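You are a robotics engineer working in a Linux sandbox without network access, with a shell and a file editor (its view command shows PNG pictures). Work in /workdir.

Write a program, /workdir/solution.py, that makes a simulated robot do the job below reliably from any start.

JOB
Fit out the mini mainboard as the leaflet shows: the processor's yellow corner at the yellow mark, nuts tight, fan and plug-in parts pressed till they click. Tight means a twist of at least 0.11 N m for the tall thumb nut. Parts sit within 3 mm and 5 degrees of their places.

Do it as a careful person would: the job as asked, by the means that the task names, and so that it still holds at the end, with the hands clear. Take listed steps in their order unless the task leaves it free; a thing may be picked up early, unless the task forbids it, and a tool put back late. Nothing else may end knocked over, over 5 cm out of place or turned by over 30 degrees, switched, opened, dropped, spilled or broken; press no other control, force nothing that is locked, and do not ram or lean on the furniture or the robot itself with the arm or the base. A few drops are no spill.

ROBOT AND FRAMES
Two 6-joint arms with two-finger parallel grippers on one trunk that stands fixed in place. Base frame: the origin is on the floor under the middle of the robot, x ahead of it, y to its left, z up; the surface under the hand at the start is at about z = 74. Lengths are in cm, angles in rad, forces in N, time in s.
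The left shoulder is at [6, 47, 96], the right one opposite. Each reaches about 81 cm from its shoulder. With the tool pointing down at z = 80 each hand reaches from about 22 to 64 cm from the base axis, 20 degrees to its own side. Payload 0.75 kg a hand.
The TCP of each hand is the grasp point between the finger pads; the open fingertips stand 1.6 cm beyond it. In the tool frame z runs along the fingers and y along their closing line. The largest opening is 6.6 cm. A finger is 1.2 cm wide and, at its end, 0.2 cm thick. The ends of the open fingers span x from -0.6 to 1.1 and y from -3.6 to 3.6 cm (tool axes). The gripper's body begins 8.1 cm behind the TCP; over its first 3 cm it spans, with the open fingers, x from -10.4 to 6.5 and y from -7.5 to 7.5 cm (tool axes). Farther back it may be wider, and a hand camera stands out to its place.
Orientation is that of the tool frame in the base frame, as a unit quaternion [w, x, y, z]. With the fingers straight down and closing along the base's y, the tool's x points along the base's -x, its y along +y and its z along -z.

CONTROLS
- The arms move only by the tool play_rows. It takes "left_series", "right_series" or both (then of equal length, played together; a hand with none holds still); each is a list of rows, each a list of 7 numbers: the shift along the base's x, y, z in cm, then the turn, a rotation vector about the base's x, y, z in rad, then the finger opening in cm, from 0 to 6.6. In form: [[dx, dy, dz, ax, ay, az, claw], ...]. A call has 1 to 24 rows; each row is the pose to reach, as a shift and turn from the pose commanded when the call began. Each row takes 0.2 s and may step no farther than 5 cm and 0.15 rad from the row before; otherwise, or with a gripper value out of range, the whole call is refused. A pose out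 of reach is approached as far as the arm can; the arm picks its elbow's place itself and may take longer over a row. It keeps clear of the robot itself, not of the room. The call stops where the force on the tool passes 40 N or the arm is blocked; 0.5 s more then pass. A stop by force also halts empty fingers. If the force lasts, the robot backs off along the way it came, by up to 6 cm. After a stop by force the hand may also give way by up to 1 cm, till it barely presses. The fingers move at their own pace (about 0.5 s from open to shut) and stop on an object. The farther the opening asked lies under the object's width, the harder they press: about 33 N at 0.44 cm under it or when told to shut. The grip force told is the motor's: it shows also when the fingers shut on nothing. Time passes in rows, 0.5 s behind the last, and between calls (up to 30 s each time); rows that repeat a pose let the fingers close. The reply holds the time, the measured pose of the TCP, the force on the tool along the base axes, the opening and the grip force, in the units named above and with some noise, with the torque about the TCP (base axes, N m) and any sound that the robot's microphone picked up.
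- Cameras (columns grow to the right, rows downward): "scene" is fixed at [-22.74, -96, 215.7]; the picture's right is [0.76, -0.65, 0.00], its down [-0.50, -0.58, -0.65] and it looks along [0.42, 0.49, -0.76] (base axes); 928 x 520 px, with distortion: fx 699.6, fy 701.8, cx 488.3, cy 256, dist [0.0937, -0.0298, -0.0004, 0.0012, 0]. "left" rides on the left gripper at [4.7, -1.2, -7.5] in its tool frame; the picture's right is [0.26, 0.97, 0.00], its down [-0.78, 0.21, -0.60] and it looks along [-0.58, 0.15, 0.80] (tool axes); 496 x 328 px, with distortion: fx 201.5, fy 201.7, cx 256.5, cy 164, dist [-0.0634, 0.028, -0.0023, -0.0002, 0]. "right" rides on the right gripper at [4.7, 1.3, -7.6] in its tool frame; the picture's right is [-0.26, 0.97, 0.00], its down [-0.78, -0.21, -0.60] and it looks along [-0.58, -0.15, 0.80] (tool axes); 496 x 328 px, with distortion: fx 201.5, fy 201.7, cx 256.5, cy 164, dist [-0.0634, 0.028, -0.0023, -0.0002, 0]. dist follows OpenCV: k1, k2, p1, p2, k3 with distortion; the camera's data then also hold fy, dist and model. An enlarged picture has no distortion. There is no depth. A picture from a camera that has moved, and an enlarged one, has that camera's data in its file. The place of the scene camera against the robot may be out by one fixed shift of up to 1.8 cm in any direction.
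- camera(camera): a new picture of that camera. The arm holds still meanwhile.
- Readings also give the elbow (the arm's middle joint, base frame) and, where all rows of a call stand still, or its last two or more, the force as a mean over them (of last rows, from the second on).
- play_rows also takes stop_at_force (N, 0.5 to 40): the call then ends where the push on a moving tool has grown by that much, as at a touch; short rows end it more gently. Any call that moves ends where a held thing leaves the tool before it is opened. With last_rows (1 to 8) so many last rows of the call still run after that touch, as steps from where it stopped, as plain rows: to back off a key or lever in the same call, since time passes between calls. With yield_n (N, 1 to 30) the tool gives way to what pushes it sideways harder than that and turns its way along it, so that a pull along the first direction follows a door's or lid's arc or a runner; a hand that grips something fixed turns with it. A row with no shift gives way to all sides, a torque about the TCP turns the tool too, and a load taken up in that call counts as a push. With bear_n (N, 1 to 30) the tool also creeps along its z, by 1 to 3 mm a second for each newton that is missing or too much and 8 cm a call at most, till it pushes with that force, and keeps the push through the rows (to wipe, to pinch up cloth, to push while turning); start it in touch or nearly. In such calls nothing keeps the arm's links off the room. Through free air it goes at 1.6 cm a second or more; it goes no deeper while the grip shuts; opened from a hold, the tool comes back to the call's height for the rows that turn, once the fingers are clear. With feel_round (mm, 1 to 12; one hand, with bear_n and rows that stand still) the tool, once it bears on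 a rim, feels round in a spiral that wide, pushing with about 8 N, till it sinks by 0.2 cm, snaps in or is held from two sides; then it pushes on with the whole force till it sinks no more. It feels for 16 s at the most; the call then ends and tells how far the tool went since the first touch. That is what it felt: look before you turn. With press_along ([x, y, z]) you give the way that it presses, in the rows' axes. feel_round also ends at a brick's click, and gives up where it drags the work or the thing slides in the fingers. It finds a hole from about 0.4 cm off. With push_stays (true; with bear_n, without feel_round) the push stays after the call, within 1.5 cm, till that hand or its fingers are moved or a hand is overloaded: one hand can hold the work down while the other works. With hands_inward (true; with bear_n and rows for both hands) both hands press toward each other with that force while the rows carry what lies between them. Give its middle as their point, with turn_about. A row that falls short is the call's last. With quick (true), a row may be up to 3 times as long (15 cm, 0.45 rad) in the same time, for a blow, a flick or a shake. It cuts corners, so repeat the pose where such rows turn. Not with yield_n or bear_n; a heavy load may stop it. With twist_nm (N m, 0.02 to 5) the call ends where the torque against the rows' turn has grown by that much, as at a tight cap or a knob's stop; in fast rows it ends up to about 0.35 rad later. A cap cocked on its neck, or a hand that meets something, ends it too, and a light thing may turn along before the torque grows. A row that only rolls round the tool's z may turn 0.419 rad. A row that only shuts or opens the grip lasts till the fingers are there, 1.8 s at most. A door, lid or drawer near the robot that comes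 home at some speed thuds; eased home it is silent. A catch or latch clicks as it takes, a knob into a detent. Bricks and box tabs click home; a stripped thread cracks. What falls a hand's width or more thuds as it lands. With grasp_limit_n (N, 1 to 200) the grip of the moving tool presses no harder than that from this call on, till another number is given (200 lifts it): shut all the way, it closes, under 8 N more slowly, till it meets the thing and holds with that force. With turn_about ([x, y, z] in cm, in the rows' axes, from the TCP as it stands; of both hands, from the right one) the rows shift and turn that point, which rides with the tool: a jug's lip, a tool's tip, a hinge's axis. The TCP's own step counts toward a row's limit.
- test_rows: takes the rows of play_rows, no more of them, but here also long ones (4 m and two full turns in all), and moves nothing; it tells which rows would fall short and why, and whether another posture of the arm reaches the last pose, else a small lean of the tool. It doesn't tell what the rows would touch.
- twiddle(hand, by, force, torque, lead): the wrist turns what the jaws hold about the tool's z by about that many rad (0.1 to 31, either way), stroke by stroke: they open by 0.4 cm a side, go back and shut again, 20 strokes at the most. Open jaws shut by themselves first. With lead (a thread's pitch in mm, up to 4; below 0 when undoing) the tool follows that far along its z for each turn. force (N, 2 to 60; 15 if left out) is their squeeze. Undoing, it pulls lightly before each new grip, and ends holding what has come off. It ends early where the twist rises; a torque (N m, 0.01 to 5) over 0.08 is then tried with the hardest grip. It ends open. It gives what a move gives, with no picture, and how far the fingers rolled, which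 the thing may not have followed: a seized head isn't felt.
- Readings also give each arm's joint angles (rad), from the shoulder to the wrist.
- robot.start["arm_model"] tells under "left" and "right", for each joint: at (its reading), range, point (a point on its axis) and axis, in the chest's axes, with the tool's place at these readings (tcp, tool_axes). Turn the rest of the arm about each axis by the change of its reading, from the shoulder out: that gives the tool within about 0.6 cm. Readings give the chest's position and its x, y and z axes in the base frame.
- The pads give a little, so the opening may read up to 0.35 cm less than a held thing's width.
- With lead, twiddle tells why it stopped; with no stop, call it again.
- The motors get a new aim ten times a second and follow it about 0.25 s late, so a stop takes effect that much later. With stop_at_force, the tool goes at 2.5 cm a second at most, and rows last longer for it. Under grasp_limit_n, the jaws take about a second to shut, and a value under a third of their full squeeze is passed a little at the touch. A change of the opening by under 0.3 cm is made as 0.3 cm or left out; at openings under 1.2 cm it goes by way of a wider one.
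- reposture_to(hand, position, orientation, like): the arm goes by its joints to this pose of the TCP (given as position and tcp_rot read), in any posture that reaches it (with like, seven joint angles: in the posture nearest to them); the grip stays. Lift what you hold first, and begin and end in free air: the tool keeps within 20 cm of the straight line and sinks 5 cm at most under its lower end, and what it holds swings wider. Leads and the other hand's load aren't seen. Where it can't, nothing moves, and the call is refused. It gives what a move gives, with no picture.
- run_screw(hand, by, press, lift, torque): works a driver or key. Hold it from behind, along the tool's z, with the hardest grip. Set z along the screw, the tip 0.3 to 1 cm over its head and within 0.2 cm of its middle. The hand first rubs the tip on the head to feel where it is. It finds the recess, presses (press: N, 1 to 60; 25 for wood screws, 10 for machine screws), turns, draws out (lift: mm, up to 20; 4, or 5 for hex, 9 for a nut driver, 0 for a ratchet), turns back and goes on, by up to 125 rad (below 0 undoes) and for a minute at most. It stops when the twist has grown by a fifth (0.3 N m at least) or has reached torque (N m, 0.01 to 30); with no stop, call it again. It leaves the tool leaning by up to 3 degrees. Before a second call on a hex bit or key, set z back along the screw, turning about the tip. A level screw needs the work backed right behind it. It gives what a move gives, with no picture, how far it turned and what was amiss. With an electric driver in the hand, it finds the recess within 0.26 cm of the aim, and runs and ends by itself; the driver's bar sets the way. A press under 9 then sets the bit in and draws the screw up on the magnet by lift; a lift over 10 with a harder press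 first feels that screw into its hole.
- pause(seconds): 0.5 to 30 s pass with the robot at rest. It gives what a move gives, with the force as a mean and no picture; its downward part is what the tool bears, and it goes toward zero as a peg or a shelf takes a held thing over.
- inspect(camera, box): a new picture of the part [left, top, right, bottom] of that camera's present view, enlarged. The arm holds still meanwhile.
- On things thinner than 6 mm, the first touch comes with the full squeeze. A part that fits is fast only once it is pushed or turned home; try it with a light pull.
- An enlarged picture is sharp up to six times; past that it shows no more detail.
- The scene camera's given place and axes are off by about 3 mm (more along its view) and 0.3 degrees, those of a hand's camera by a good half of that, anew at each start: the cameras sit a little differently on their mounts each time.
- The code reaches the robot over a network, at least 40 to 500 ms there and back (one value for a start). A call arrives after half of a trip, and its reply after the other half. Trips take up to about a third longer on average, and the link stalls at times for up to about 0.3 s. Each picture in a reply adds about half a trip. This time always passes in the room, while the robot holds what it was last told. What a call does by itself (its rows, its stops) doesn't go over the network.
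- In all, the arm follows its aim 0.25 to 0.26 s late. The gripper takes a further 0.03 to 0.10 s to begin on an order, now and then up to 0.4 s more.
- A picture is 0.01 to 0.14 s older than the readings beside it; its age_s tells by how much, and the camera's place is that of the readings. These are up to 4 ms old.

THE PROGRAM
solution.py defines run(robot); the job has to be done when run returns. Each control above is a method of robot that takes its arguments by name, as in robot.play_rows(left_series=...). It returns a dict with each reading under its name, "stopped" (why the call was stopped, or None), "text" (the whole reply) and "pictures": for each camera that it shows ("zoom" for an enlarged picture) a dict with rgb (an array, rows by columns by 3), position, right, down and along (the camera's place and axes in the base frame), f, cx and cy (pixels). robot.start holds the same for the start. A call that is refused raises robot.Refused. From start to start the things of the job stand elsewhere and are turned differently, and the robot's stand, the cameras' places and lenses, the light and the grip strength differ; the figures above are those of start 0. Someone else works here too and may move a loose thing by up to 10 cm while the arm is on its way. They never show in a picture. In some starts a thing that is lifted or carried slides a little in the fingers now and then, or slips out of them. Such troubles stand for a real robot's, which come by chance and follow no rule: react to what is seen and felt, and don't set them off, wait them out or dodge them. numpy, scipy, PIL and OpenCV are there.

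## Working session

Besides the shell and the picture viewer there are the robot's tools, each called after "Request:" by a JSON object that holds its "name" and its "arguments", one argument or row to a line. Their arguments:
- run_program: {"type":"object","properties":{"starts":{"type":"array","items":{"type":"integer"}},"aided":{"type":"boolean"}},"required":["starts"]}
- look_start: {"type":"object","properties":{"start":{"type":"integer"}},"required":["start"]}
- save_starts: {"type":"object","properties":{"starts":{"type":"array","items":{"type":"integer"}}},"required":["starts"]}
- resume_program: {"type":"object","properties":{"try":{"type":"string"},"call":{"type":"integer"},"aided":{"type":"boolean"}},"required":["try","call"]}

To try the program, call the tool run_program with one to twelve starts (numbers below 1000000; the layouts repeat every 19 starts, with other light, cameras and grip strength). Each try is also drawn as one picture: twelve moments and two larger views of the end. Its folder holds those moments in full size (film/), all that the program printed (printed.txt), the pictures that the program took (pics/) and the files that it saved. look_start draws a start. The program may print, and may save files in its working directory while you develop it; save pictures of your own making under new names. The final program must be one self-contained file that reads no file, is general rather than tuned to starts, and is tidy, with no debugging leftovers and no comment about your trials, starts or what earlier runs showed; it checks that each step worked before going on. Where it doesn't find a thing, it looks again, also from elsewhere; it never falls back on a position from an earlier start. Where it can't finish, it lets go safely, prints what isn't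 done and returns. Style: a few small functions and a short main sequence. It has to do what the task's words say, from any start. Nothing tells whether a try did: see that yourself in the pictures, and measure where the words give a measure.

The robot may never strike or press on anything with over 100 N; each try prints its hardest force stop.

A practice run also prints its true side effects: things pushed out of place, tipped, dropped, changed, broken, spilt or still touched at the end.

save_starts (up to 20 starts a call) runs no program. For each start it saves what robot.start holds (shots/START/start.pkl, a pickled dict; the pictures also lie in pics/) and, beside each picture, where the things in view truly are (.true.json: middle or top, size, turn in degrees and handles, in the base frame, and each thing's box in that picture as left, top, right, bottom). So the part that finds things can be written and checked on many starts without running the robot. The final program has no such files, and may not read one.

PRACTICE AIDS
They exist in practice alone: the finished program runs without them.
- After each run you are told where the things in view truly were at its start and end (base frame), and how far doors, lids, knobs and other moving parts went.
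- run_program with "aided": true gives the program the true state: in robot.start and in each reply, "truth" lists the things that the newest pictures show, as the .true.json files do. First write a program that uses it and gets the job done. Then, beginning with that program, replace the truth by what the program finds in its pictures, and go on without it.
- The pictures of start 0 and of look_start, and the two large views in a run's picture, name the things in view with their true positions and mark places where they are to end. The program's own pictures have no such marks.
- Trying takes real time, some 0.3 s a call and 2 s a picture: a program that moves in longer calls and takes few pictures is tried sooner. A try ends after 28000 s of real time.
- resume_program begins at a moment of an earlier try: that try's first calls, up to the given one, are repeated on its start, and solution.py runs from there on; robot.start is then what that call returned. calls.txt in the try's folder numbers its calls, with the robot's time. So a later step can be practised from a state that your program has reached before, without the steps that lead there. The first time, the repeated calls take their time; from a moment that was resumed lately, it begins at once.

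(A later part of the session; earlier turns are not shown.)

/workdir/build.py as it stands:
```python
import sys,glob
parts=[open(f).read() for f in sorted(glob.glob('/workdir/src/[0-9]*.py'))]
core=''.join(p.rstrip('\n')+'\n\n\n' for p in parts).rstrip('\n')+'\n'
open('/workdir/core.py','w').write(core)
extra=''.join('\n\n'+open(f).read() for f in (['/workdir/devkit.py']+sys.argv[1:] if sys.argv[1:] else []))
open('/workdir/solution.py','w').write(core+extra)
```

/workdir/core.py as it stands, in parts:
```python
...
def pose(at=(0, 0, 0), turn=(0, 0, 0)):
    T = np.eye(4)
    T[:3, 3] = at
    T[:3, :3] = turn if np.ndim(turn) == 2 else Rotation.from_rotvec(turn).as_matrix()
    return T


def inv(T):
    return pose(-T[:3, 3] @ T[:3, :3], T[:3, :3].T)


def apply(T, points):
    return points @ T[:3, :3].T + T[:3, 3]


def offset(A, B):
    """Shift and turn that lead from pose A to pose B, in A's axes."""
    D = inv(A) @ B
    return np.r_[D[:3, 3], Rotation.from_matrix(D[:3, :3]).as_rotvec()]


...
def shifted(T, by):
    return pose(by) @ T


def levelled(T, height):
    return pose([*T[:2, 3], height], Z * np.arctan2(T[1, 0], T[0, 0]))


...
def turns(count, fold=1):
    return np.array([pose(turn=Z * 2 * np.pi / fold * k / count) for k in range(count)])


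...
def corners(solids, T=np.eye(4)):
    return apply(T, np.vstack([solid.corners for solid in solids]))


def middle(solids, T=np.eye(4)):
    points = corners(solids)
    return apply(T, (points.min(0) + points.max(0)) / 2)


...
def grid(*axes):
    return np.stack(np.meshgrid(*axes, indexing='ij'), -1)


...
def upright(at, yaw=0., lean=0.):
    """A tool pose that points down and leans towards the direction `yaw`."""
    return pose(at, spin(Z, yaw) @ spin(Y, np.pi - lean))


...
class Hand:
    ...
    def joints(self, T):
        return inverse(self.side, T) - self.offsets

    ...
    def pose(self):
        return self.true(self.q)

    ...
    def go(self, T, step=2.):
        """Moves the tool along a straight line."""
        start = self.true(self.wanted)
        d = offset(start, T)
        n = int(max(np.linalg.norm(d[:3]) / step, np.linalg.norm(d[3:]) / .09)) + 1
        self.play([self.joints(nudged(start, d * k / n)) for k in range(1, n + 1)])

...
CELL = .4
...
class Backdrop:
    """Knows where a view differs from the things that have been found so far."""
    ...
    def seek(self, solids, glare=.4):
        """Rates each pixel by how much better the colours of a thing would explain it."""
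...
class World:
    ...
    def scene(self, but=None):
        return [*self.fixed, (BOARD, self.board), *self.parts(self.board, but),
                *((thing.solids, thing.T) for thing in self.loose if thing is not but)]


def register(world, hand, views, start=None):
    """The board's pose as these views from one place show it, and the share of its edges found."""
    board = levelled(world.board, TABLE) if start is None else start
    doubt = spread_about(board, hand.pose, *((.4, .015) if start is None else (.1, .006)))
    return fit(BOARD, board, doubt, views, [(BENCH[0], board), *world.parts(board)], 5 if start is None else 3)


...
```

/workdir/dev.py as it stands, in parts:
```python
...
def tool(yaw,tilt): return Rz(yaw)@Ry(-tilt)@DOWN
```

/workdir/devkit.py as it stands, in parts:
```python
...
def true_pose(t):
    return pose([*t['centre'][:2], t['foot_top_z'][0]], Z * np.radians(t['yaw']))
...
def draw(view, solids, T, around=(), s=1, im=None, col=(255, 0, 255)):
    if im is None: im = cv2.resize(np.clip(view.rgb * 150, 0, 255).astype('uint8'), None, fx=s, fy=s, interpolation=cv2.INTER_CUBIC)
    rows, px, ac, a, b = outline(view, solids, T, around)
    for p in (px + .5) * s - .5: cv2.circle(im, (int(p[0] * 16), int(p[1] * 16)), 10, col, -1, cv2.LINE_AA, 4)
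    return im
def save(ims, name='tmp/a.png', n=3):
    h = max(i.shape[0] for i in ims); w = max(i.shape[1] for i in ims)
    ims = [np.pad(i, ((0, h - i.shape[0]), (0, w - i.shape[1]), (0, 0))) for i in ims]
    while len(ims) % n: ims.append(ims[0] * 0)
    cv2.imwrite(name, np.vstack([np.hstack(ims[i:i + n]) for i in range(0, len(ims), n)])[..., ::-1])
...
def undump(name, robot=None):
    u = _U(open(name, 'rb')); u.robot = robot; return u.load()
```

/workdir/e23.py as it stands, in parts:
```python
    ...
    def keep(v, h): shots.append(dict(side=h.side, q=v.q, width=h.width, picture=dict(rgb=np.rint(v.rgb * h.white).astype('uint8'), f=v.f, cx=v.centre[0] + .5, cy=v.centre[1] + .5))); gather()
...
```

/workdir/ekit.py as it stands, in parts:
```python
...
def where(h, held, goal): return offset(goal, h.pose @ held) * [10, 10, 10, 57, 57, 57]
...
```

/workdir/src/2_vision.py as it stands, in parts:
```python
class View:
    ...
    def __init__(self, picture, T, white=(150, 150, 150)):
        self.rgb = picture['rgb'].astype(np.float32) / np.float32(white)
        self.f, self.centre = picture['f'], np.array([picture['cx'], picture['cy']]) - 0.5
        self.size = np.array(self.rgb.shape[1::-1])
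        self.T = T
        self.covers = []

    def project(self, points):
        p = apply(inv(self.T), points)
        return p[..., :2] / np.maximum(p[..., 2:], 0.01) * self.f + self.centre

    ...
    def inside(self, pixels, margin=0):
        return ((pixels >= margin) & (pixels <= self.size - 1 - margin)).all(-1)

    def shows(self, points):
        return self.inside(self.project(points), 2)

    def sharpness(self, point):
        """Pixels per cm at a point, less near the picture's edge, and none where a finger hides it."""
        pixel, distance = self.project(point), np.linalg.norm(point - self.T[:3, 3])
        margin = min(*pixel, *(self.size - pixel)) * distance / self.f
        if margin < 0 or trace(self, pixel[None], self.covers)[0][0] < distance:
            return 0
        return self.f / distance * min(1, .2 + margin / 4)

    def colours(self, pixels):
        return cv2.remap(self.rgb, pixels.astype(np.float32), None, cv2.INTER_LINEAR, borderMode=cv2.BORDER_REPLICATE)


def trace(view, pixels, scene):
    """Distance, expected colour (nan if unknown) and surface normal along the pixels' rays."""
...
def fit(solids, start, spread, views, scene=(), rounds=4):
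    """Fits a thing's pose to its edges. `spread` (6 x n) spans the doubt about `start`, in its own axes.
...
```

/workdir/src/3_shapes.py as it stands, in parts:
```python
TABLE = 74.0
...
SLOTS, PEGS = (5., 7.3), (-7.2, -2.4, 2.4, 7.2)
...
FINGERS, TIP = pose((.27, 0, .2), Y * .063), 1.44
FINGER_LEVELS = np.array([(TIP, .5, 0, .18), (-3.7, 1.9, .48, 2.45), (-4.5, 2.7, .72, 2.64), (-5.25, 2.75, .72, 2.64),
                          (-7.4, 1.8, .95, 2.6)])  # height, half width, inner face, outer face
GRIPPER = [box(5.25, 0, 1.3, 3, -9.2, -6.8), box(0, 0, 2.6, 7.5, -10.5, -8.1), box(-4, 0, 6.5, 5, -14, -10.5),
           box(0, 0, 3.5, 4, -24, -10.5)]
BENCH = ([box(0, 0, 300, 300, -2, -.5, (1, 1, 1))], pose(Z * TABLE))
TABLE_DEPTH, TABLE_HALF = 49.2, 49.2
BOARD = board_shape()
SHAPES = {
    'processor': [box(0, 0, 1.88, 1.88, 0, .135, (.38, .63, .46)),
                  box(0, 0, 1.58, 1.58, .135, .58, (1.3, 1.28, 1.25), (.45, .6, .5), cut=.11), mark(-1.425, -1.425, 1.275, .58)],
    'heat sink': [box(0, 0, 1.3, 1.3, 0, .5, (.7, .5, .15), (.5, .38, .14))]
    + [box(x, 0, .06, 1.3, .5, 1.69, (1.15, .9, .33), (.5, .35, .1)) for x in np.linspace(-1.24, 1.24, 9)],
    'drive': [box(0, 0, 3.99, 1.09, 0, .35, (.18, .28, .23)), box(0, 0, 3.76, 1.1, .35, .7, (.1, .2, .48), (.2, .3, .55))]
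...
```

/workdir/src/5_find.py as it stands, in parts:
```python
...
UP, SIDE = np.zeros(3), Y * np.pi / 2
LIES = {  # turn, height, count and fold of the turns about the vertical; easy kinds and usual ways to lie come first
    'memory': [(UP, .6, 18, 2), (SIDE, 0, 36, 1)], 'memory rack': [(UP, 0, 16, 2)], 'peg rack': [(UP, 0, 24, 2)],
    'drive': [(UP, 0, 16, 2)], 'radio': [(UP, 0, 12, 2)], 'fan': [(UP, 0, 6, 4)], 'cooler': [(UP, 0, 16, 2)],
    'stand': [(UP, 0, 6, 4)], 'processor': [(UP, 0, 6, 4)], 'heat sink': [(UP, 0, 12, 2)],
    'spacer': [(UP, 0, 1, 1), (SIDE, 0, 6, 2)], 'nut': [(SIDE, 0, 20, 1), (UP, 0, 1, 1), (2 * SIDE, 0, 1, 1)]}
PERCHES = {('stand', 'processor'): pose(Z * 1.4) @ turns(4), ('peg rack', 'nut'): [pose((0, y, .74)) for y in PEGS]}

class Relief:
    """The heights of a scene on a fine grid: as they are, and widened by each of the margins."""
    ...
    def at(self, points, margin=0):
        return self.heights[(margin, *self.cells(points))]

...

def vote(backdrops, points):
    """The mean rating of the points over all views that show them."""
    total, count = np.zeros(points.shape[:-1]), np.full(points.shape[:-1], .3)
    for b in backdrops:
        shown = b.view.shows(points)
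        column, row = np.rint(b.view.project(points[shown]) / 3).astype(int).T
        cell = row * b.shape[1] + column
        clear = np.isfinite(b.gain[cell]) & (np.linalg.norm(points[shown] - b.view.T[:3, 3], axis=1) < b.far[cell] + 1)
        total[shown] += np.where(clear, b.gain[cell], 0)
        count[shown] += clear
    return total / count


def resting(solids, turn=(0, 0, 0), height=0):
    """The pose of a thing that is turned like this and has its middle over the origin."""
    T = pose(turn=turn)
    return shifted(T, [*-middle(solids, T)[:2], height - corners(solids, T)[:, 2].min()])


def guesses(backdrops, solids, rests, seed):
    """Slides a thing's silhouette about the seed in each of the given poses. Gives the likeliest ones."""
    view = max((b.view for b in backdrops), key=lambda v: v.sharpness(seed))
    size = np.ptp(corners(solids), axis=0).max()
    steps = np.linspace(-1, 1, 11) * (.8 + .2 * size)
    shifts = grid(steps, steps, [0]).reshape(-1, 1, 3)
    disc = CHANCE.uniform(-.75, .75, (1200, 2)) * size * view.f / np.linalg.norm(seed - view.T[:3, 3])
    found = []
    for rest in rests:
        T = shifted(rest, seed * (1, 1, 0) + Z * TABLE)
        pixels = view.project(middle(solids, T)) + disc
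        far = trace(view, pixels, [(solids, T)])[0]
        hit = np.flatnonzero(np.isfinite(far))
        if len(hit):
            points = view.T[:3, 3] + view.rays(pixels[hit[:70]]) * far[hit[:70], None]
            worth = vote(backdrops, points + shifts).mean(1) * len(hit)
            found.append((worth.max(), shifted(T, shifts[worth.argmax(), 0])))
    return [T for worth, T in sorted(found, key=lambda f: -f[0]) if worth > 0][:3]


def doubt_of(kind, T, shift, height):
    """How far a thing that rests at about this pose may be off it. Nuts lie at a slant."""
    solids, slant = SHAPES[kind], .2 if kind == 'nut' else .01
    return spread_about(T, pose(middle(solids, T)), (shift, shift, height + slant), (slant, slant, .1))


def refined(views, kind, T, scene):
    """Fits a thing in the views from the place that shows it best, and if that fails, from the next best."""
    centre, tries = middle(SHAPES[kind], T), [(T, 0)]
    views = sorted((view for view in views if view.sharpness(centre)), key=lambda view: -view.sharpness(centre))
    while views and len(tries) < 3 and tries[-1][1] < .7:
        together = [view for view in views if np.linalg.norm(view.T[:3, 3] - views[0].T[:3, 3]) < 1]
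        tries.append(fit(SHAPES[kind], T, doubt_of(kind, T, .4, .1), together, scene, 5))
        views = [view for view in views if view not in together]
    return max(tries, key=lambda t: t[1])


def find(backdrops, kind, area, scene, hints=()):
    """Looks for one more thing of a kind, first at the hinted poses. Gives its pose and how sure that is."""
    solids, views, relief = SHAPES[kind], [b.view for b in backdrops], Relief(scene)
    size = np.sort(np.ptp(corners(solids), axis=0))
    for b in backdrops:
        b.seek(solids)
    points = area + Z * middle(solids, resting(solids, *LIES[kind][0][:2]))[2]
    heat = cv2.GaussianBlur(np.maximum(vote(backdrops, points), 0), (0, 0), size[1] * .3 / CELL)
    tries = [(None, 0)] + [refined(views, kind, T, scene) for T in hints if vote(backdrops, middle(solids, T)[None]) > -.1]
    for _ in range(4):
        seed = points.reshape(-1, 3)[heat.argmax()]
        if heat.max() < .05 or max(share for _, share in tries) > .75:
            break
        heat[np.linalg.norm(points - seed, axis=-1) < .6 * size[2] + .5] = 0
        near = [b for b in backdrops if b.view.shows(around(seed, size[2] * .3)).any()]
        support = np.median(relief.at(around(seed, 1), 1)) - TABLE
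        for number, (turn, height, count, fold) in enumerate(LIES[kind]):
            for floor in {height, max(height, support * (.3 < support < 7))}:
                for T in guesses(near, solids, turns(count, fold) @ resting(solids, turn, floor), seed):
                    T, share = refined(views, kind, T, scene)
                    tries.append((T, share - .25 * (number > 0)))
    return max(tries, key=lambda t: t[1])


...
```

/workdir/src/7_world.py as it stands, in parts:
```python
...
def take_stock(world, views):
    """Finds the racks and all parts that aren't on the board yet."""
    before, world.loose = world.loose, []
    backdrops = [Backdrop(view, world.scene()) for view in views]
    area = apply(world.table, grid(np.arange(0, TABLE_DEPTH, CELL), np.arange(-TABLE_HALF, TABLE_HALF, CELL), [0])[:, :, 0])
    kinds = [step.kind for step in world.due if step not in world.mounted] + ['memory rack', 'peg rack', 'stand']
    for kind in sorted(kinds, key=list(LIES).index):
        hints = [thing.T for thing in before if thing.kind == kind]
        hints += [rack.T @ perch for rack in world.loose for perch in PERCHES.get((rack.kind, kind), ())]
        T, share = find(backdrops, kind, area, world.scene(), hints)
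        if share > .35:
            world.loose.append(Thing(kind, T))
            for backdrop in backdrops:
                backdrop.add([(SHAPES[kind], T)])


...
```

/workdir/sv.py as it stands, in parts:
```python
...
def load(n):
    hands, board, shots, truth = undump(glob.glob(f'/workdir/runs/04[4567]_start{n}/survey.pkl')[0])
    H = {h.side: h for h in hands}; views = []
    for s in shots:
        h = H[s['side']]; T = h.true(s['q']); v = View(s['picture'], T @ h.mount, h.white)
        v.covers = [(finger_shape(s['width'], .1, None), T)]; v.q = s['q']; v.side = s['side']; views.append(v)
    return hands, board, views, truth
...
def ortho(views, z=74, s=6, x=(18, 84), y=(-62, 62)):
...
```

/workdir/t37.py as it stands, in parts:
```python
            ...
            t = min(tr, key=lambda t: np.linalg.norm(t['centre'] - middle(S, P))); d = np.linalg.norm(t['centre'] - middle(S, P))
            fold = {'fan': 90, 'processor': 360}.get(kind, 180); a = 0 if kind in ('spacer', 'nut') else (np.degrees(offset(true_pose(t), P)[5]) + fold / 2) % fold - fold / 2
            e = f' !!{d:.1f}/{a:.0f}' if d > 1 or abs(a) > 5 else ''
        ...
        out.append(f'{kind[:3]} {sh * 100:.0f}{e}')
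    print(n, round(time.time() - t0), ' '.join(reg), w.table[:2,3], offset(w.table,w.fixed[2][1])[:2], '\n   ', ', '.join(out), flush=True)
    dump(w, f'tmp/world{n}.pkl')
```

View /workdir/tmp/a.png

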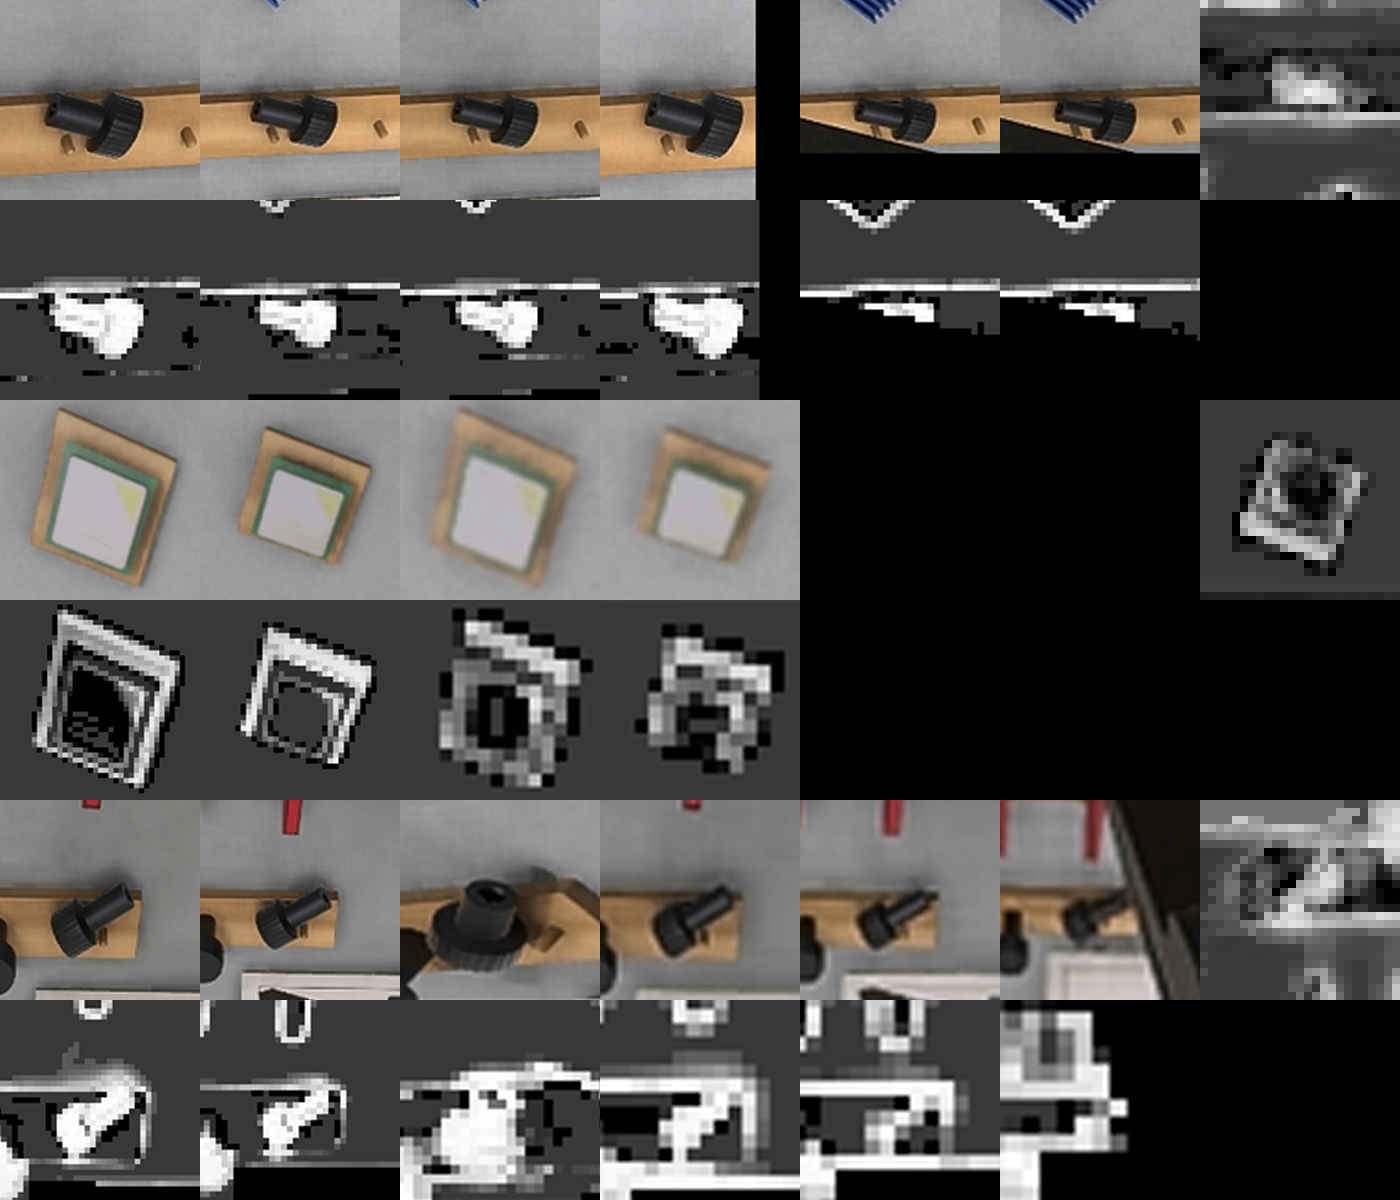

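```bash
cd /workdir && python3 - <<'EOF'
s=open('src/2_vision.py').read()
i=s.index('    def sharpness'); j=s.index('    def colours')
s=s[:i]+'''    def sharpness(self, points):
        """Pixels per cm at each point, and none where it is out of view or behind a finger."""
        pixels, distance = self.project(points), np.linalg.norm(points - self.T[:3, 3], axis=1)
        shown = self.inside(pixels, 8)
        return self.f / distance * (shown & (trace(self, pixels, self.covers)[0] > distance) if shown.any() else shown)

'''+s[j:]
open('src/2_vision.py','w').write(s)
s=open('src/5_find.py').read()
i=s.index('def vote'); j=s.index('def resting')
s=s[:i]+'''def vote(backdrops, points):
    """The mean rating of the points over all views that show them; sharp views count most."""
    total, count = np.zeros(points.shape[:-1]), np.full(points.shape[:-1], 8.)
    for b in backdrops:
        shown = b.view.shows(points)
        column, row = np.rint(b.view.project(points[shown]) / 3).astype(int).T
        cell, distance = row * b.shape[1] + column, np.linalg.norm(points[shown] - b.view.T[:3, 3], axis=1)
        weight = (np.isfinite(b.gain[cell]) & (distance < b.far[cell] + 1)) * (b.view.f / distance) ** 3
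        total[shown] += np.nan_to_num(b.gain[cell]) * weight
        count[shown] += weight
    return total / count


'''+s[j:]
s=s.replace("key=lambda v: v.sharpness(seed))","key=lambda v: v.sharpness(seed[None])[0])")
s=s.replace('''        far = trace(view, pixels, [(solids, T)])[0]
        hit = np.flatnonzero(np.isfinite(far))
''','''        far, colour, _ = trace(view, pixels, [(solids, T)])
        hit = np.flatnonzero(np.isfinite(colour[:, 0]))
''')
i=s.index('def refined'); j=s.index('def find(')
s=s[:i]+'''def refined(views, kind, T, scene):
    """Fits a thing in the views from the place that shows most of it, and if that fails, from the next best."""
    points, places, tries = corners(SHAPES[kind], T), {}, [(T, 0)]
    points = points[np.r_[points.argmin(0), points.argmax(0)]]
    for view in views:
        if view.shows(points).any():
            places.setdefault(view.place, []).append(view)
    for together in sorted(places.values(), key=lambda some: -np.max([v.sharpness(points) for v in some], 0).sum())[:2]:
        if tries[-1][1] < .7:
            tries.append(fit(SHAPES[kind], T, doubt_of(kind, T, .4, .1), together, scene, 5))
    return max(tries, key=lambda t: t[1])


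'''+s[j:]
s=s.replace("    for _ in range(4):\n        seed","    for _ in range(6):\n        seed")
s=s.replace("    points = area + Z * middle(solids, resting(solids, *LIES[kind][0][:2]))[2]\n",
"    points = area + Z * middle(solids, resting(solids, *LIES[kind][0][:2]))[2]\n    points[..., 2] += np.minimum(relief.at(area) - TABLE, 1.4) * (size[2] < 6)\n")
open('src/5_find.py','w').write(s)
s=open('src/2_vision.py').read()
s=s.replace("""        self.T = T
        self.covers = []
""","""        self.T, self.place, self.covers = T, tuple(np.rint(T[:3, 3])), []
""")
open('src/2_vision.py','w').write(s)
EOF
python3 build.py; (python3 t37.py 38 39 40 42 44 46 > tmp/o1 2>&1 & python3 t37.py 47 48 49 50 52 55 > tmp/o2 2>&1; wait; cat tmp/o1 tmp/o2 | cut -c1-260 | sed 's/^\([0-9]* [0-9]*\).*/\1/' | paste - -)
```

```text
38 128	 
39 61	 
40 37	 
42 57	 
44 49	 
46 35	 
47 47	 
48 66	 
49 48	 
50 64	 
52 69	 
55 45	 
```

```bash
cd /workdir && cat tmp/o1 tmp/o2 | awk '/^[0-9]/{printf "%s %s:",$1,$2; next}{print}' | cut -c1-250
```

```text
38 128:    mem 81, mem 84, mem 39, peg 53, dri 92, rad 100, fan 75, coo 79, sta 71, pro 58 !!1.5/90, hea 66, spa 12 !!37.1/0, spa 12 !!37.1/0, spa 12 !!37.1/0, spa 10 !!37.4/0, nut 88 !!3.0/0, nut 90, nut 91, nut 82
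39 61:    mem 91, mem 74, mem 85, peg 97, dri 92, rad 98, fan 82, coo 82, sta 92, pro 96, hea 69, spa 83, spa 98, spa 90, spa 86, nut 94, nut 96, nut 77, nut 90
40 37:    mem 96, mem 90, mem 78, peg 87, dri 90, rad 100, fan 88, coo 84, sta 100, pro 89, hea 76, spa 79, spa 86, spa 89, spa 100, nut 100, nut 93, nut 100, nut 100
42 57:    mem 98, mem 97, mem 75, peg 96, dri 72, rad 97, fan 93, coo 76, sta 100, pro 97, hea 84, spa 99, spa 78, spa 88, spa 90, nut 89, nut 89, nut 85, nut 86
44 49:    mem 100, mem 100, mem 76, peg 100, dri 96, rad 98, fan 81, coo 81, sta 100, pro 84, hea 95, spa 86, spa 84, spa 86, spa 78, nut 93, nut 93, nut 93, nut 95
46 35:    mem 95, mem 71, mem 74, peg 95, dri 76, rad 91, fan 87, coo 77, sta 100, pro 92, hea 82, spa 92, spa 86, spa 80, spa 81, nut 89, nut 89, nut 98, nut 81
47 47:    mem 95, mem 76, mem 82, peg 82, dri 87, rad 100, fan 81, coo 89 !!0.2/90, sta 100, pro 95, hea 85, spa 81, spa 80, spa 100, spa 89, nut 97, nut 98, nut 95, nut 93
48 66:    mem 90, mem 81, mem 83, peg 96, dri 92, rad 100, fan 78, coo 85, sta 93, pro 93, hea 78, spa 95, spa 100, spa 90, spa 88, nut 94, nut 94 !!1.4/0, nut 88, nut 86
49 48:    mem 95, mem 80, mem 99, peg 73, dri 89, rad 100, fan 83, coo 83, sta 99, pro 89, hea 67, spa 100, spa 98, spa 85, spa 95, nut 100, nut 100, nut 100, nut 100
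50 64:    mem 86, mem 74, mem 73, peg 82, dri 93, rad 98, fan 93, coo 74, sta 100, pro 93, hea 83, spa 90, spa 78, spa 84, spa 83, nut 100, nut 97, nut 93, nut 92
52 69:    mem 98, mem 100, mem 68, peg 89, dri 96, rad 100, fan 78, coo 75, sta 100, pro 74, hea 87, spa 87, spa 97, spa 77, spa 79, nut 100, nut 84, nut 80, nut 90
55 45:    mem 100, mem 100, mem 73, peg 84, dri 100, rad 92, fan 100, coo 84, sta 100, pro 96, hea 93, spa 89, spa 95, spa 100, spa 88, nut 97, nut 97, nut 100, nut 100
```

```bash
cd /workdir && python3 - <<'EOF'
exec(open('sv.py').read())
hands, board, views, truth = load(38); w=undump('tmp/world38.pkl'); views=views[:-16]
for k,h in enumerate(hands):
    for j in range(5):
        new=views[k*20+4*j:][:4]; h.q=new[0].q; B,sh=register(w,h,new); print(k,j,round(sh,2),offset(board,B)*[1,1,1,57,57,57])
        if sh>.6:
            right=board@inv(B)
            for v in new: v.T=right@v.T; v.covers=[(s,right@T) for s,T in v.covers]
w.loose=[]
B=[Backdrop(v,w.scene()) for v in views]
area = apply(w.table, grid(np.arange(TABLE_DEPTH,0, -CELL), np.arange(TABLE_HALF, -TABLE_HALF, -CELL), [.6])[:, :, 0])
ims=[]
for kind in ('spacer','nut'):
    for b in B: b.seek(SHAPES[kind])
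    v=vote(B,area); ims.append(np.dstack([cv2.resize(np.clip((v+.6)/1.35*255,0,255).astype('uint8'),None,fx=3,fy=3,interpolation=0)]*3))
ims+= [ortho(views[:20]),ortho(views[20:])]
save(ims,'tmp/a.png',2)
EOF
```

```text
0 0 0.89 [ 0.09  0.04  0.16  0.23 -0.1  -0.05]
0 1 0.88 [ 0.03  0.05  0.07  0.22 -0.03  0.03]
0 2 0.84 [ 0.01  0.05 -0.01  0.07 -0.08 -0.07]
0 3 0.85 [-0.08  0.1  -0.03  0.09  0.04 -0.02]
0 4 0.8 [-0.    0.13 -0.09  0.19  0.17  0.05]
1 0 1.0 [-0.06  0.05  0.02  0.05  0.09 -0.05]
1 1 0.89 [-0.02  0.12 -0.26  0.22  0.11 -0.11]
1 2 0.87 [ 0.    0.06 -0.28  0.19  0.13 -0.07]
1 3 0.8 [ 0.09  0.05 -0.28 -0.28  0.19  0.3 ]
1 4 0.79 [ 0.11  0.01 -0.27  0.06  0.02  0.15]
```

View /workdir/tmp/a.png

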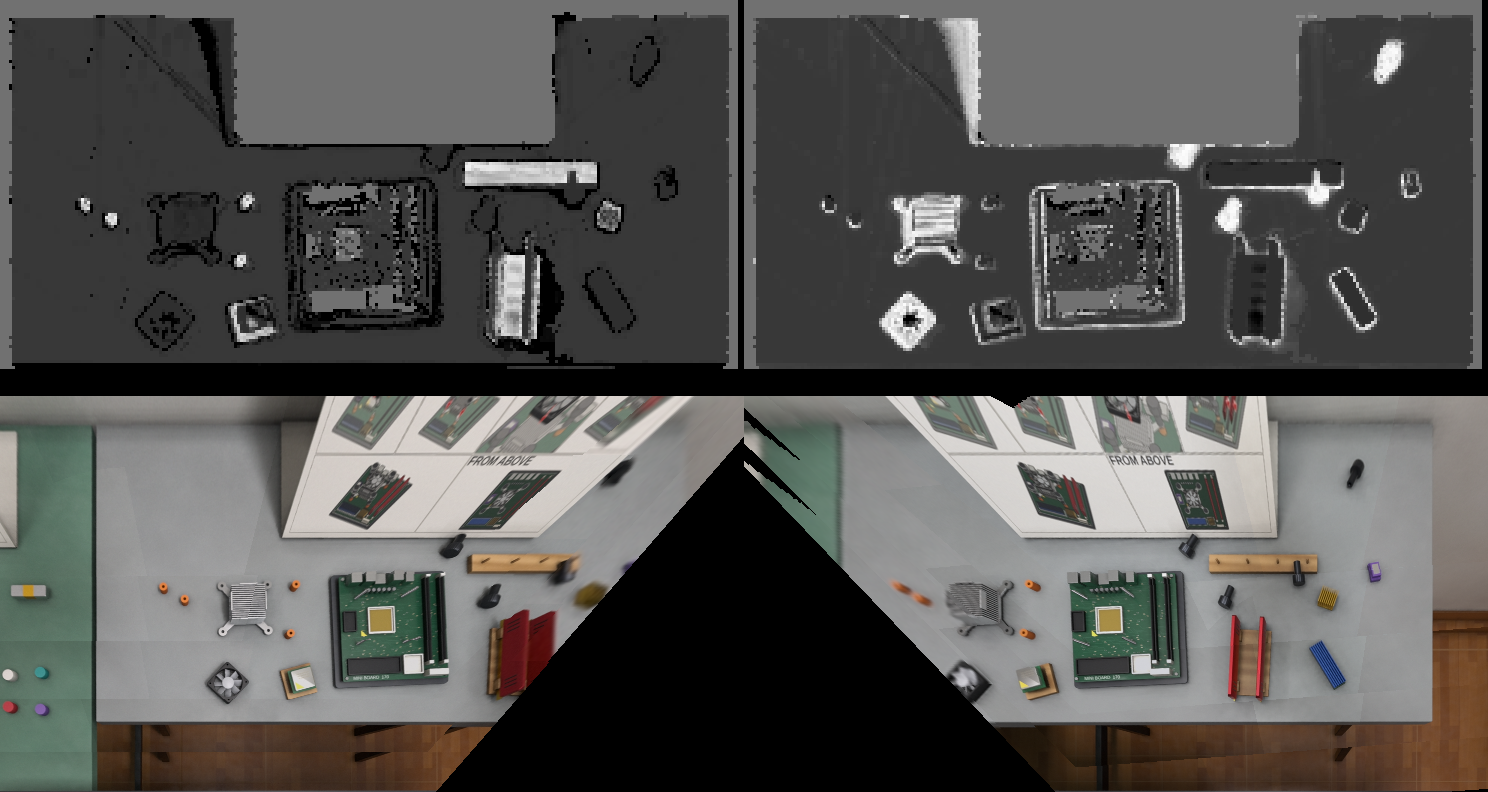

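```bash
cd /workdir && python3 - <<'EOF'
exec(open('sv.py').read())
hands, board, views, truth = load(38); w=undump('tmp/world38.pkl'); views=views[:-16]
for t in w.loose: print(t.kind, middle(t.solids,t.T), offset(np.eye(4),t.T)[3:]*57)
print([(t['name'],t['centre'],t['yaw']) for t in truth if 'rest' in t['name'] or 'peg' in t['name']])
ims=[]
for t in w.loose:
    if 'rack' in t.kind or t.kind in('processor','stand'):
        points=corners(t.solids,t.T); points = points[np.r_[points.argmin(0), points.argmax(0)]]
        places={}
        for v in views:
            if v.shows(points).any(): places.setdefault(v.place,[]).append(v)
        o=sorted(places.values(), key=lambda some: -np.max([v.sharpness(points) for v in some], 0).sum())
        print(t.kind,[[views.index(v) for v in some] for some in o])
        ims+=[draw(v,t.solids,t.T,[BENCH]) for v in o[0][:3]]
        while len(ims)%3: ims.append(ims[0]*0)
save(ims,'tmp/a.png',3)
EOF
```

```text
memory [ 39.66 -20.32  76.26] [-0.07 -0.08 86.56]
memory [ 39.48 -24.53  76.24] [ 0.03 -0.09 86.52]
memory rack [ 57.33 -28.    74.61] [ 0.04  0.01 -5.74]
peg rack [ 55.86 -14.9   74.89] [  0.04  -0.03 178.99]
drive [ 39.03 -35.13  74.64] [ 0.04 -0.17 31.27]
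radio [ 54.46 -42.85  74.63] [-0.2  -0.   99.19]
fan [36.08 24.25 74.55] [ 0.18  0.18 47.02]
cooler [48.42 21.35 75.52] [-0.01 -0.2   1.2 ]
stand [ 36.55 -22.52  74.69] [-0.02  0.03 84.63]
processor [36.81 11.92 74.34] [-0.05 -0.04 14.55]
heat sink [ 49.87 -35.11  74.82] [-0.05 -0.05 72.16]
nut [ 56.1  -13.41  75.88] [ 19.32  19.99 176.82]
nut [ 58.28 -12.72  75.26] [ 14.84  97.54 -12.61]
nut [ 50.25 -18.72  74.74] [-114.75   24.5   115.5 ]
nut [ 53.95 -30.3   75.05] [ 131.84   10.82 -112.95]
[]
memory rack [[32, 34], [36, 38, 39], [28, 30], [8, 9], [4], [12, 13], [0], [20], [24]]
peg rack [[36, 38, 39], [32, 34, 35], [8, 9], [12, 13], [28, 30, 31], [16, 17], [20], [4], [0], [24]]
stand [[28, 30, 31], [26, 27], [20, 22, 23], [24], [0, 1], [4, 5]]
processor [[8, 9, 10], [4, 5, 6], [0, 1, 2], [27], [28, 31], [20, 23], [24]]
```

View /workdir/tmp/a.png

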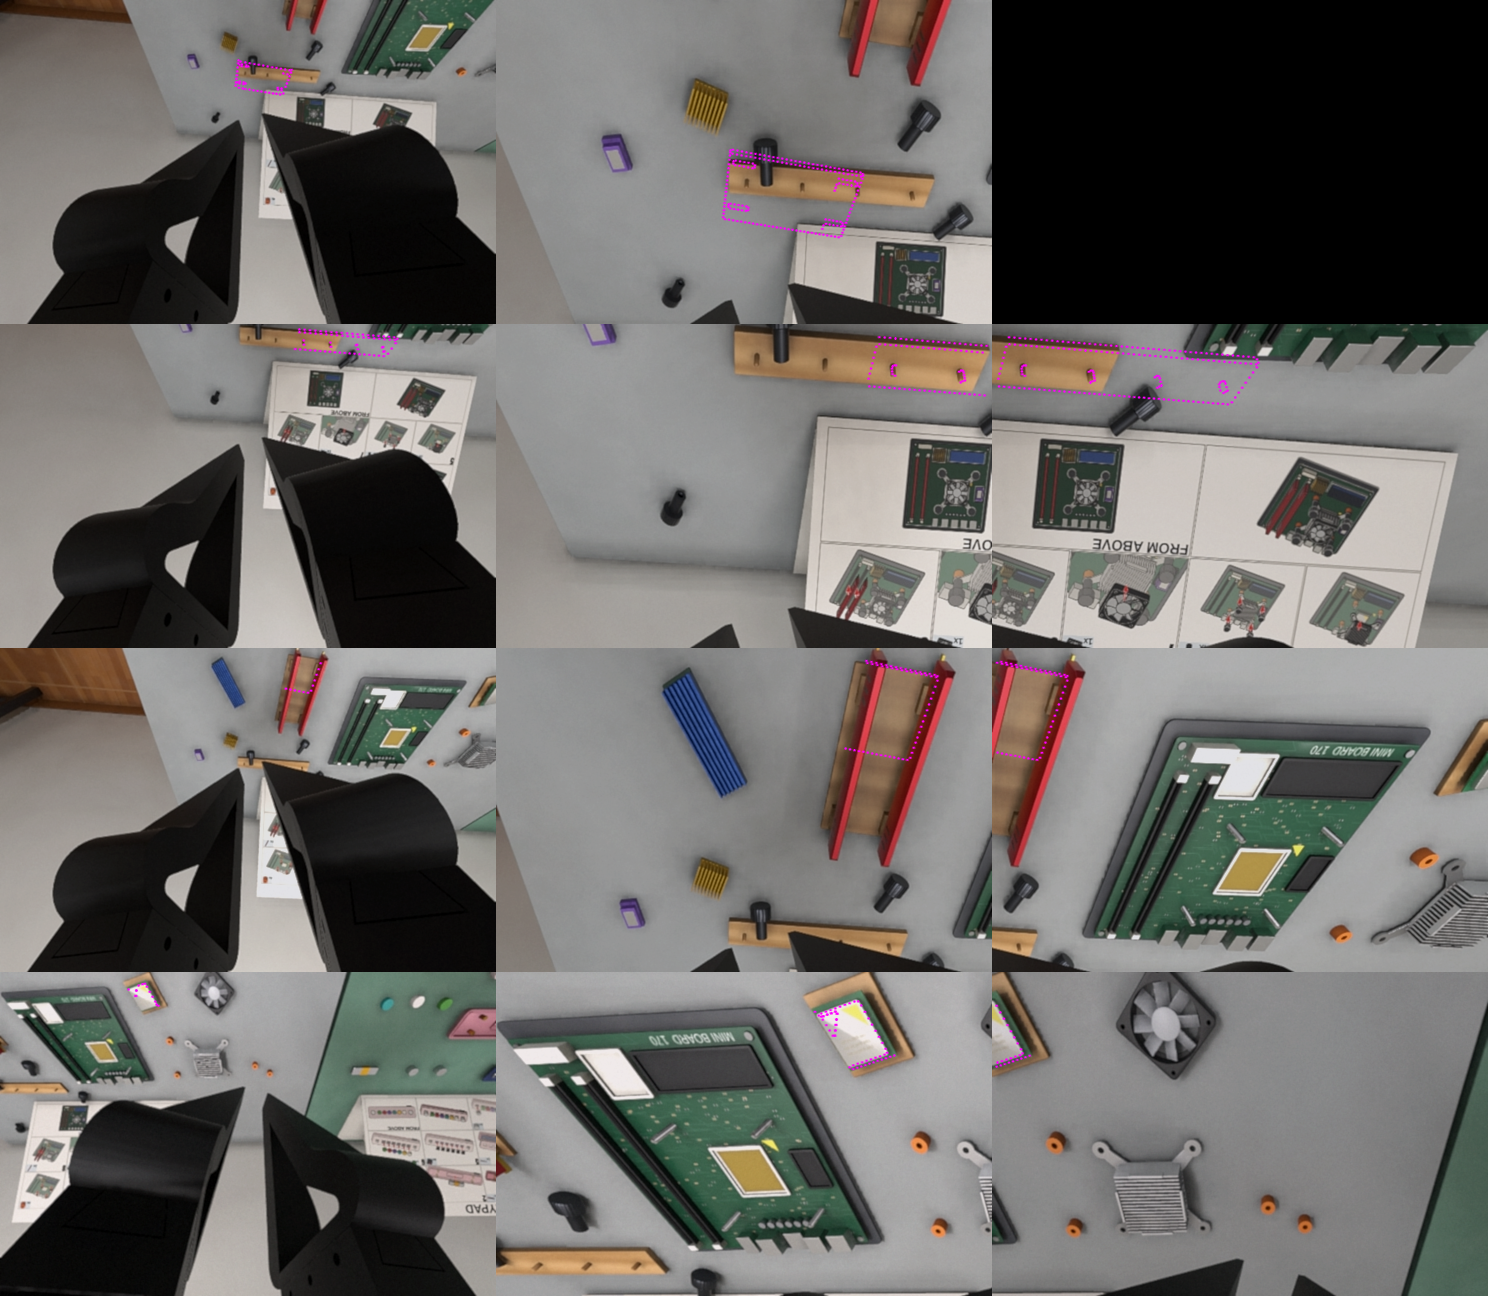

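```bash
cd /workdir && python3 - <<'EOF'
s=open('src/5_find.py').read()
s=s.replace("""'memory rack': [(UP, 0, 16, 2)], 'peg rack': [(UP, 0, 24, 2)],""","""'peg rack': [(UP, 0, 24, 2)], 'memory rack': [(UP, 0, 16, 2)],""")
s=s.replace("""PERCHES = {('stand', 'processor'): pose(Z * 1.4) @ turns(4), ('peg rack', 'nut'): [pose((0, y, .74)) for y in PEGS]}""",
"""HINTS = {('memory', 'memory rack'): [pose((x, 0, -.6)) for x in (-2.1, 2.1)], ('stand', 'processor'): [pose(Z * 1.4)],
         ('peg rack', 'nut'): [pose((0, y, .74)) for y in PEGS]}""")
open('src/5_find.py','w').write(s)
s=open('src/7_world.py').read()
s=s.replace("""[rack.T @ perch for rack in world.loose for perch in PERCHES.get((rack.kind, kind), ())]""","""[thing.T @ hint for thing in world.loose for hint in HINTS.get((thing.kind, kind), ())]""").replace("if share > .35:","if share > .45:")
open('src/7_world.py','w').write(s)
s=open('t37.py').read()
s=s.replace("{'fan': 90, 'processor': 360}","{'fan': 90, 'processor': 90, 'cooler': 90, 'heat sink': 90}")
s=s.replace("""    print(n, round(time.time() - t0), ' '.join(reg), w.table[:2,3], offset(w.table,w.fixed[2][1])[:2], '\\n   ', ', '.join(out), flush=True)""","""    print(n, round(time.time() - t0), 'min', round(min(l[2] for l in LOG),2), ', '.join(o for o in out if '!' in o or 'NONE' in o or 'LY' in o or int(o.split()[1])<60), flush=True)""")
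open('t37.py','w').write(s)
EOF
python3 build.py; (python3 t37.py 38 39 40 42 44 46 19 20 21 22 23 24 25 26 27 28 > tmp/o1 2>&1 & python3 t37.py 47 48 49 50 52 55 29 30 31 32 33 34 35 36 37 > tmp/o2 2>&1 &)
cat > src/8_plan.py <<'EOF'
Hold = namedtuple('Hold', 'frame width half_across half_high leans')
Part = namedtuple('Part', 'fold holds rim inside free clicks')


def hold(yaw, width, low, high, half_across=9., leans=np.linspace(-.8, .8, 11)):
    """A band on two opposite faces of a part within which the fingertips may lie."""
    return Hold(pose(Z * (low + high) / 2, Z * yaw), width, half_across, (high - low) / 2, leans)


def square_holds(width, low, high):
    return [hold(0, width, low, high), hold(np.pi / 2, width, low, high)]


ALL_ROUND = np.linspace(-np.pi, np.pi, 40, endpoint=False)
PARTS = {  # heights over the seat: a miss lands at `rim`, a hit gets below `inside`, and the part is let go at `free`
    'processor': Part(1, square_holds(3.16, .22, .58), .19, .1, 0, False),
    'heat sink': Part(2, square_holds(2.6, .55, 1.69), .25, .19, 0, True),
    'drive': Part(2, [hold(0, 2.2, .55, 1.2)], .25, .19, 0, True),
    'radio': Part(2, [hold(0, 2.8, .35, .6), hold(np.pi / 2, 1.6, .35, .6)], .25, .19, 0, True),
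    'spacer': Part(24, [hold(0, 1.23, .3, 1.2, .45, ALL_ROUND)], 2.6, 2.3, 1.5, False),
    'cooler': Part(2, [hold(np.pi / 2, 5.4, 1.7, 2.79)], 1.4, 1.1, .2, False),
    'nut': Part(24, [hold(0, 1.97, 1.95, 3.45, .7, ALL_ROUND), Hold(pose(Z * 1.65, X * np.pi / 2), 3.3, .5, .5, [0])],
                1.24, 1.05, .65, False),
    'fan': Part(4, [hold(0, 5, .45, 1.2)], .23, .18, 0, True),
    'memory': Part(2, [hold(np.pi / 2, .68, 1.9, 3.2)], .74, .41, 0, True)}
PLAY = .9  # how much wider than a part the fingers open


def grasp(hold, lean, flip=0):
    """The tool's pose in a part's frame, with the fingertips as deep in the hold as they may go."""
    c, s = abs(np.cos(lean)) + 1e-9, abs(np.sin(lean)) + 1e-9
    depth = min((hold.half_across - c / 2) / s, (hold.half_high - s / 2) / c)
    return hold.frame @ upright((0, 0, 0), 0, lean) @ pose(Z * (depth - TIP), Z * flip) @ inv(FINGERS)


def gripper_points(opening):
    """Points on the gripper in the tool frame, each with the number of the margin that it should keep."""
    depths = TIP - np.array([0, .4, .9, 1.5, 2.2, 3, 4, 5.1, 6, 6.8])
    half, inner, outer = (np.interp(-depths, -FINGER_LEVELS[:, 0], FINGER_LEVELS[:, k]) for k in (1, 2, 3))
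    fingers = [np.c_[u * half, side * (y + opening / 2), depths]
               for u in np.linspace(-1, 1, 5) for y in (inner, outer) for side in (-1, 1)]
    body = [grid(*(np.linspace(a, b, int((b - a) / 2.6) + 2) for a, b in zip(*solid.corners[[0, -1]]))).reshape(-1, 3)
            for solid in GRIPPER]
    points = np.vstack([apply(FINGERS, np.vstack(fingers)), *body])
    return points, 1 + (points[:, 2] < -1) + (points[:, 2] < -5.5)


def strain(hand, poses):
    """How awkward each tool pose is for the arm; infinite where it is out of reach."""
    q = np.array([hand.joints(shifted(poses, Z * up)) for up in (0, 5)])
    within = ((q > (-2.5, -1.5, .35, -2.4, .25, -2.9)) & (q < (2.5, 1.15, 2.9, 2.4, 2.05, 2.9))).all((0, 2))
    return np.where(within, np.maximum(q[0, :, 1] - .8, 0) * .5 + .05 * q[0, :, 3] ** 2 + .01 * q[0, :, 5] ** 2, np.inf)


def crowding(relief, poses, opening):
    """How near the gripper comes to things in each tool pose; infinite where it would be well within them."""
    points, margins = gripper_points(opening)
    within, near = relief.depth(poses, points, 0), relief.depth(poses, points, margins)
    return np.where(within < 1, np.clip(near, 0, 1) + 8 * np.maximum(within, 0), np.inf)


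def tilt(poses):
    return np.arccos(np.clip(-poses[..., 2, 2], -1, 1))


def costs(hands, relief, poses, opening, care):
    """The cost of each tool pose for each hand. `care` weighs a leaning tool."""
    total = np.full((len(hands), len(poses)), np.inf)
    some = np.flatnonzero((tilt(poses) < 1) & (np.abs(poses[:, 2, 1]) < .4))
    total[:, some] = [strain(hand, poses[some]) for hand in hands]
    some = np.flatnonzero(np.isfinite(total).any(0))
    total[:, some] += care * tilt(poses[some]) ** 2 + 4 * poses[some, 2, 1] ** 2 + crowding(relief, poses[some], opening)
    return total


def free_spots(world, relief, radius):
    """Clear places on the bench where a part can be put down to be taken anew."""
    spots = apply(world.table, grid(np.arange(radius + 2, 32, 1.5), np.arange(-42, 42, 1.5), [0]).reshape(-1, 3))
    disc = grid(*[np.linspace(-1, 1, 13)] * 2, [0]).reshape(-1, 3)
    disc = disc[np.linalg.norm(disc, axis=1) <= 1] * (radius + .8)
    spots, chosen = spots[relief.at(spots[:, None] + disc, 3).max(1) < TABLE + 1.2], []
    while len(spots) and len(chosen) < 10:
        chosen.append(spots[np.linalg.norm((spots - [30, 0, TABLE]) * (1.5, 1, 0), axis=1).argmin()])
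        spots = spots[np.linalg.norm(spots - chosen[-1], axis=1) > 6]
    return chosen


class Route:
    """The cheapest way to bring a part to its seat: by one grasp, or by several with stops on the bench between them."""
    STOP = .7

    def __init__(self, world, thing, seat):
        self.hands, self.thing, part = world.hands, thing, PARTS[thing.kind]
        self.relief, self.twins = Relief(world.scene(thing)), turns(part.fold)
        self.scene = world.scene(thing)
        self.grasps = [(np.array([grasp(hold, lean, flip) for lean in hold.leans for flip in (0, np.pi)]), hold.width)
                       for hold in part.holds]
        self.widths = np.concatenate([[width] * len(poses) for poses, width in self.grasps])
        rests = [turn @ resting(thing.solids) for turn in turns(max(24 // part.fold, 1), part.fold)]
        rests += list(turns(12) @ resting(thing.solids, SIDE)) * (part.fold > 4)
        radius = np.linalg.norm(corners(thing.solids, rests[-1])[:, :2], axis=1).max()
        self.places = [shifted(levelled(world.board, TABLE) @ seat, Z * part.free)]
        self.places += [shifted(rest, spot) for spot in free_spots(world, self.relief, radius) for rest in rests]
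        cost = self.rate(self.relief, self.places, self.grasps).min(2)
        self.left = np.r_[0, np.full(len(self.places) - 1, np.inf)]
        for _ in range(4):
            self.onward = (cost + self.left[:, None]).min(1)
            self.left[1:] = (cost + self.onward[:, None]).min((0, 2))[1:] + self.STOP

    def rate(self, relief, places, grasps):
        """Costs by hand, place, twin of the part's pose there, and grasp."""
        rated = []
        for poses, width in grasps:
            tools = np.array(places)[:, None, None] @ self.twins[:, None] @ poses
            care = np.ones(tools.shape[:3])
            care[0] += places is self.places
            rated.append(costs(self.hands, relief, tools.reshape(-1, 4, 4), width + PLAY, care.ravel())
                         .reshape(-1, *care.shape))
        return np.concatenate(rated, -1)
EOF
sleep 500; cat tmp/o1 tmp/o2
```

```text
38 73 min 0.66 
39 66 min 0.66 
40 43 min 0.64 
42 60 min 0.7 pro 70 !!25.6/-4
44 58 min 0.67 
46 52 min 0.63 dri 82 !!0.3/-6
Traceback (most recent call last):
  File "/workdir/t37.py", line 13, in <module>
    h.home=upright([27, 38 * h.sign, 102], 0, .2); h.held=None
                             ^^^^^^
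AttributeError: 'Hand' object has no attribute 'sign'
47 51 min 0.64 
48 73 min 0.62 nut 94 !!1.0/0, nut 84 !!1.3/0
49 49 min 0.73 pro 87 !!42.9/-15, hea 77 !!0.5/8
50 64 min 0.73 
52 63 min 0.62 
55 42 min 0.73 
Traceback (most recent call last):
  File "/workdir/t37.py", line 13, in <module>
    h.home=upright([27, 38 * h.sign, 102], 0, .2); h.held=None
                             ^^^^^^
AttributeError: 'Hand' object has no attribute 'sign'
```

```bash
cd /workdir && sed -i "s/h.home=upright(\[27, 38 \* h.sign, 102\], 0, .2); h.held=None/h.sign=np.sign(SHOULDERS[h.side][1]); h.home=upright([27, 38 * h.sign, 102], 0, .2); h.held=None/" t37.py && python3 - <<'EOF'
exec(open('sv.py').read())
ims=[]
for n in (42,49):
    hands, board, views, truth = load(n); w=undump(f'tmp/world{n}.pkl'); views=views[:-16]
    p=[t for t in w.loose if t.kind=='processor'][0]; st=[t for t in w.loose if t.kind=='stand'][0]; tr=[t for t in truth if t['name']=='processor'][0]
    print(p.T[:3,3], st.T[:3,3], offset(st.T,true_pose(tr))*[1,1,1,57,57,57])
    Bd=[Backdrop(v,[*w.fixed,(BOARD,board)]) for v in views]
    sc=[*w.fixed,(BOARD,board)]+[(t.solids,t.T) for t in w.loose[:9]]
    for T in (p.T, st.T@pose(Z*1.4)):
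        T2,sh=refined(views,'processor',T,sc); print(sh)
        v=max(views,key=lambda v:v.sharpness(T[None,:3,3])[0]); ims.append(draw(v,p.solids,T2,sc))
save(ims,'tmp/a.png',2)
EOF
```

```text
[56.06 23.59 73.99] [30.7  19.06 74.  ] [  0.2   -0.05   1.4    0.01  -0.05 -89.92]
0.7779538646447566
0.6733809988229904
[ 56.29 -20.68  73.99] [30.06 13.63 74.01] [  0.18  -0.27   1.39   0.05   0.02 -90.07]
0.7801583225743256
0.6864627331520254
```

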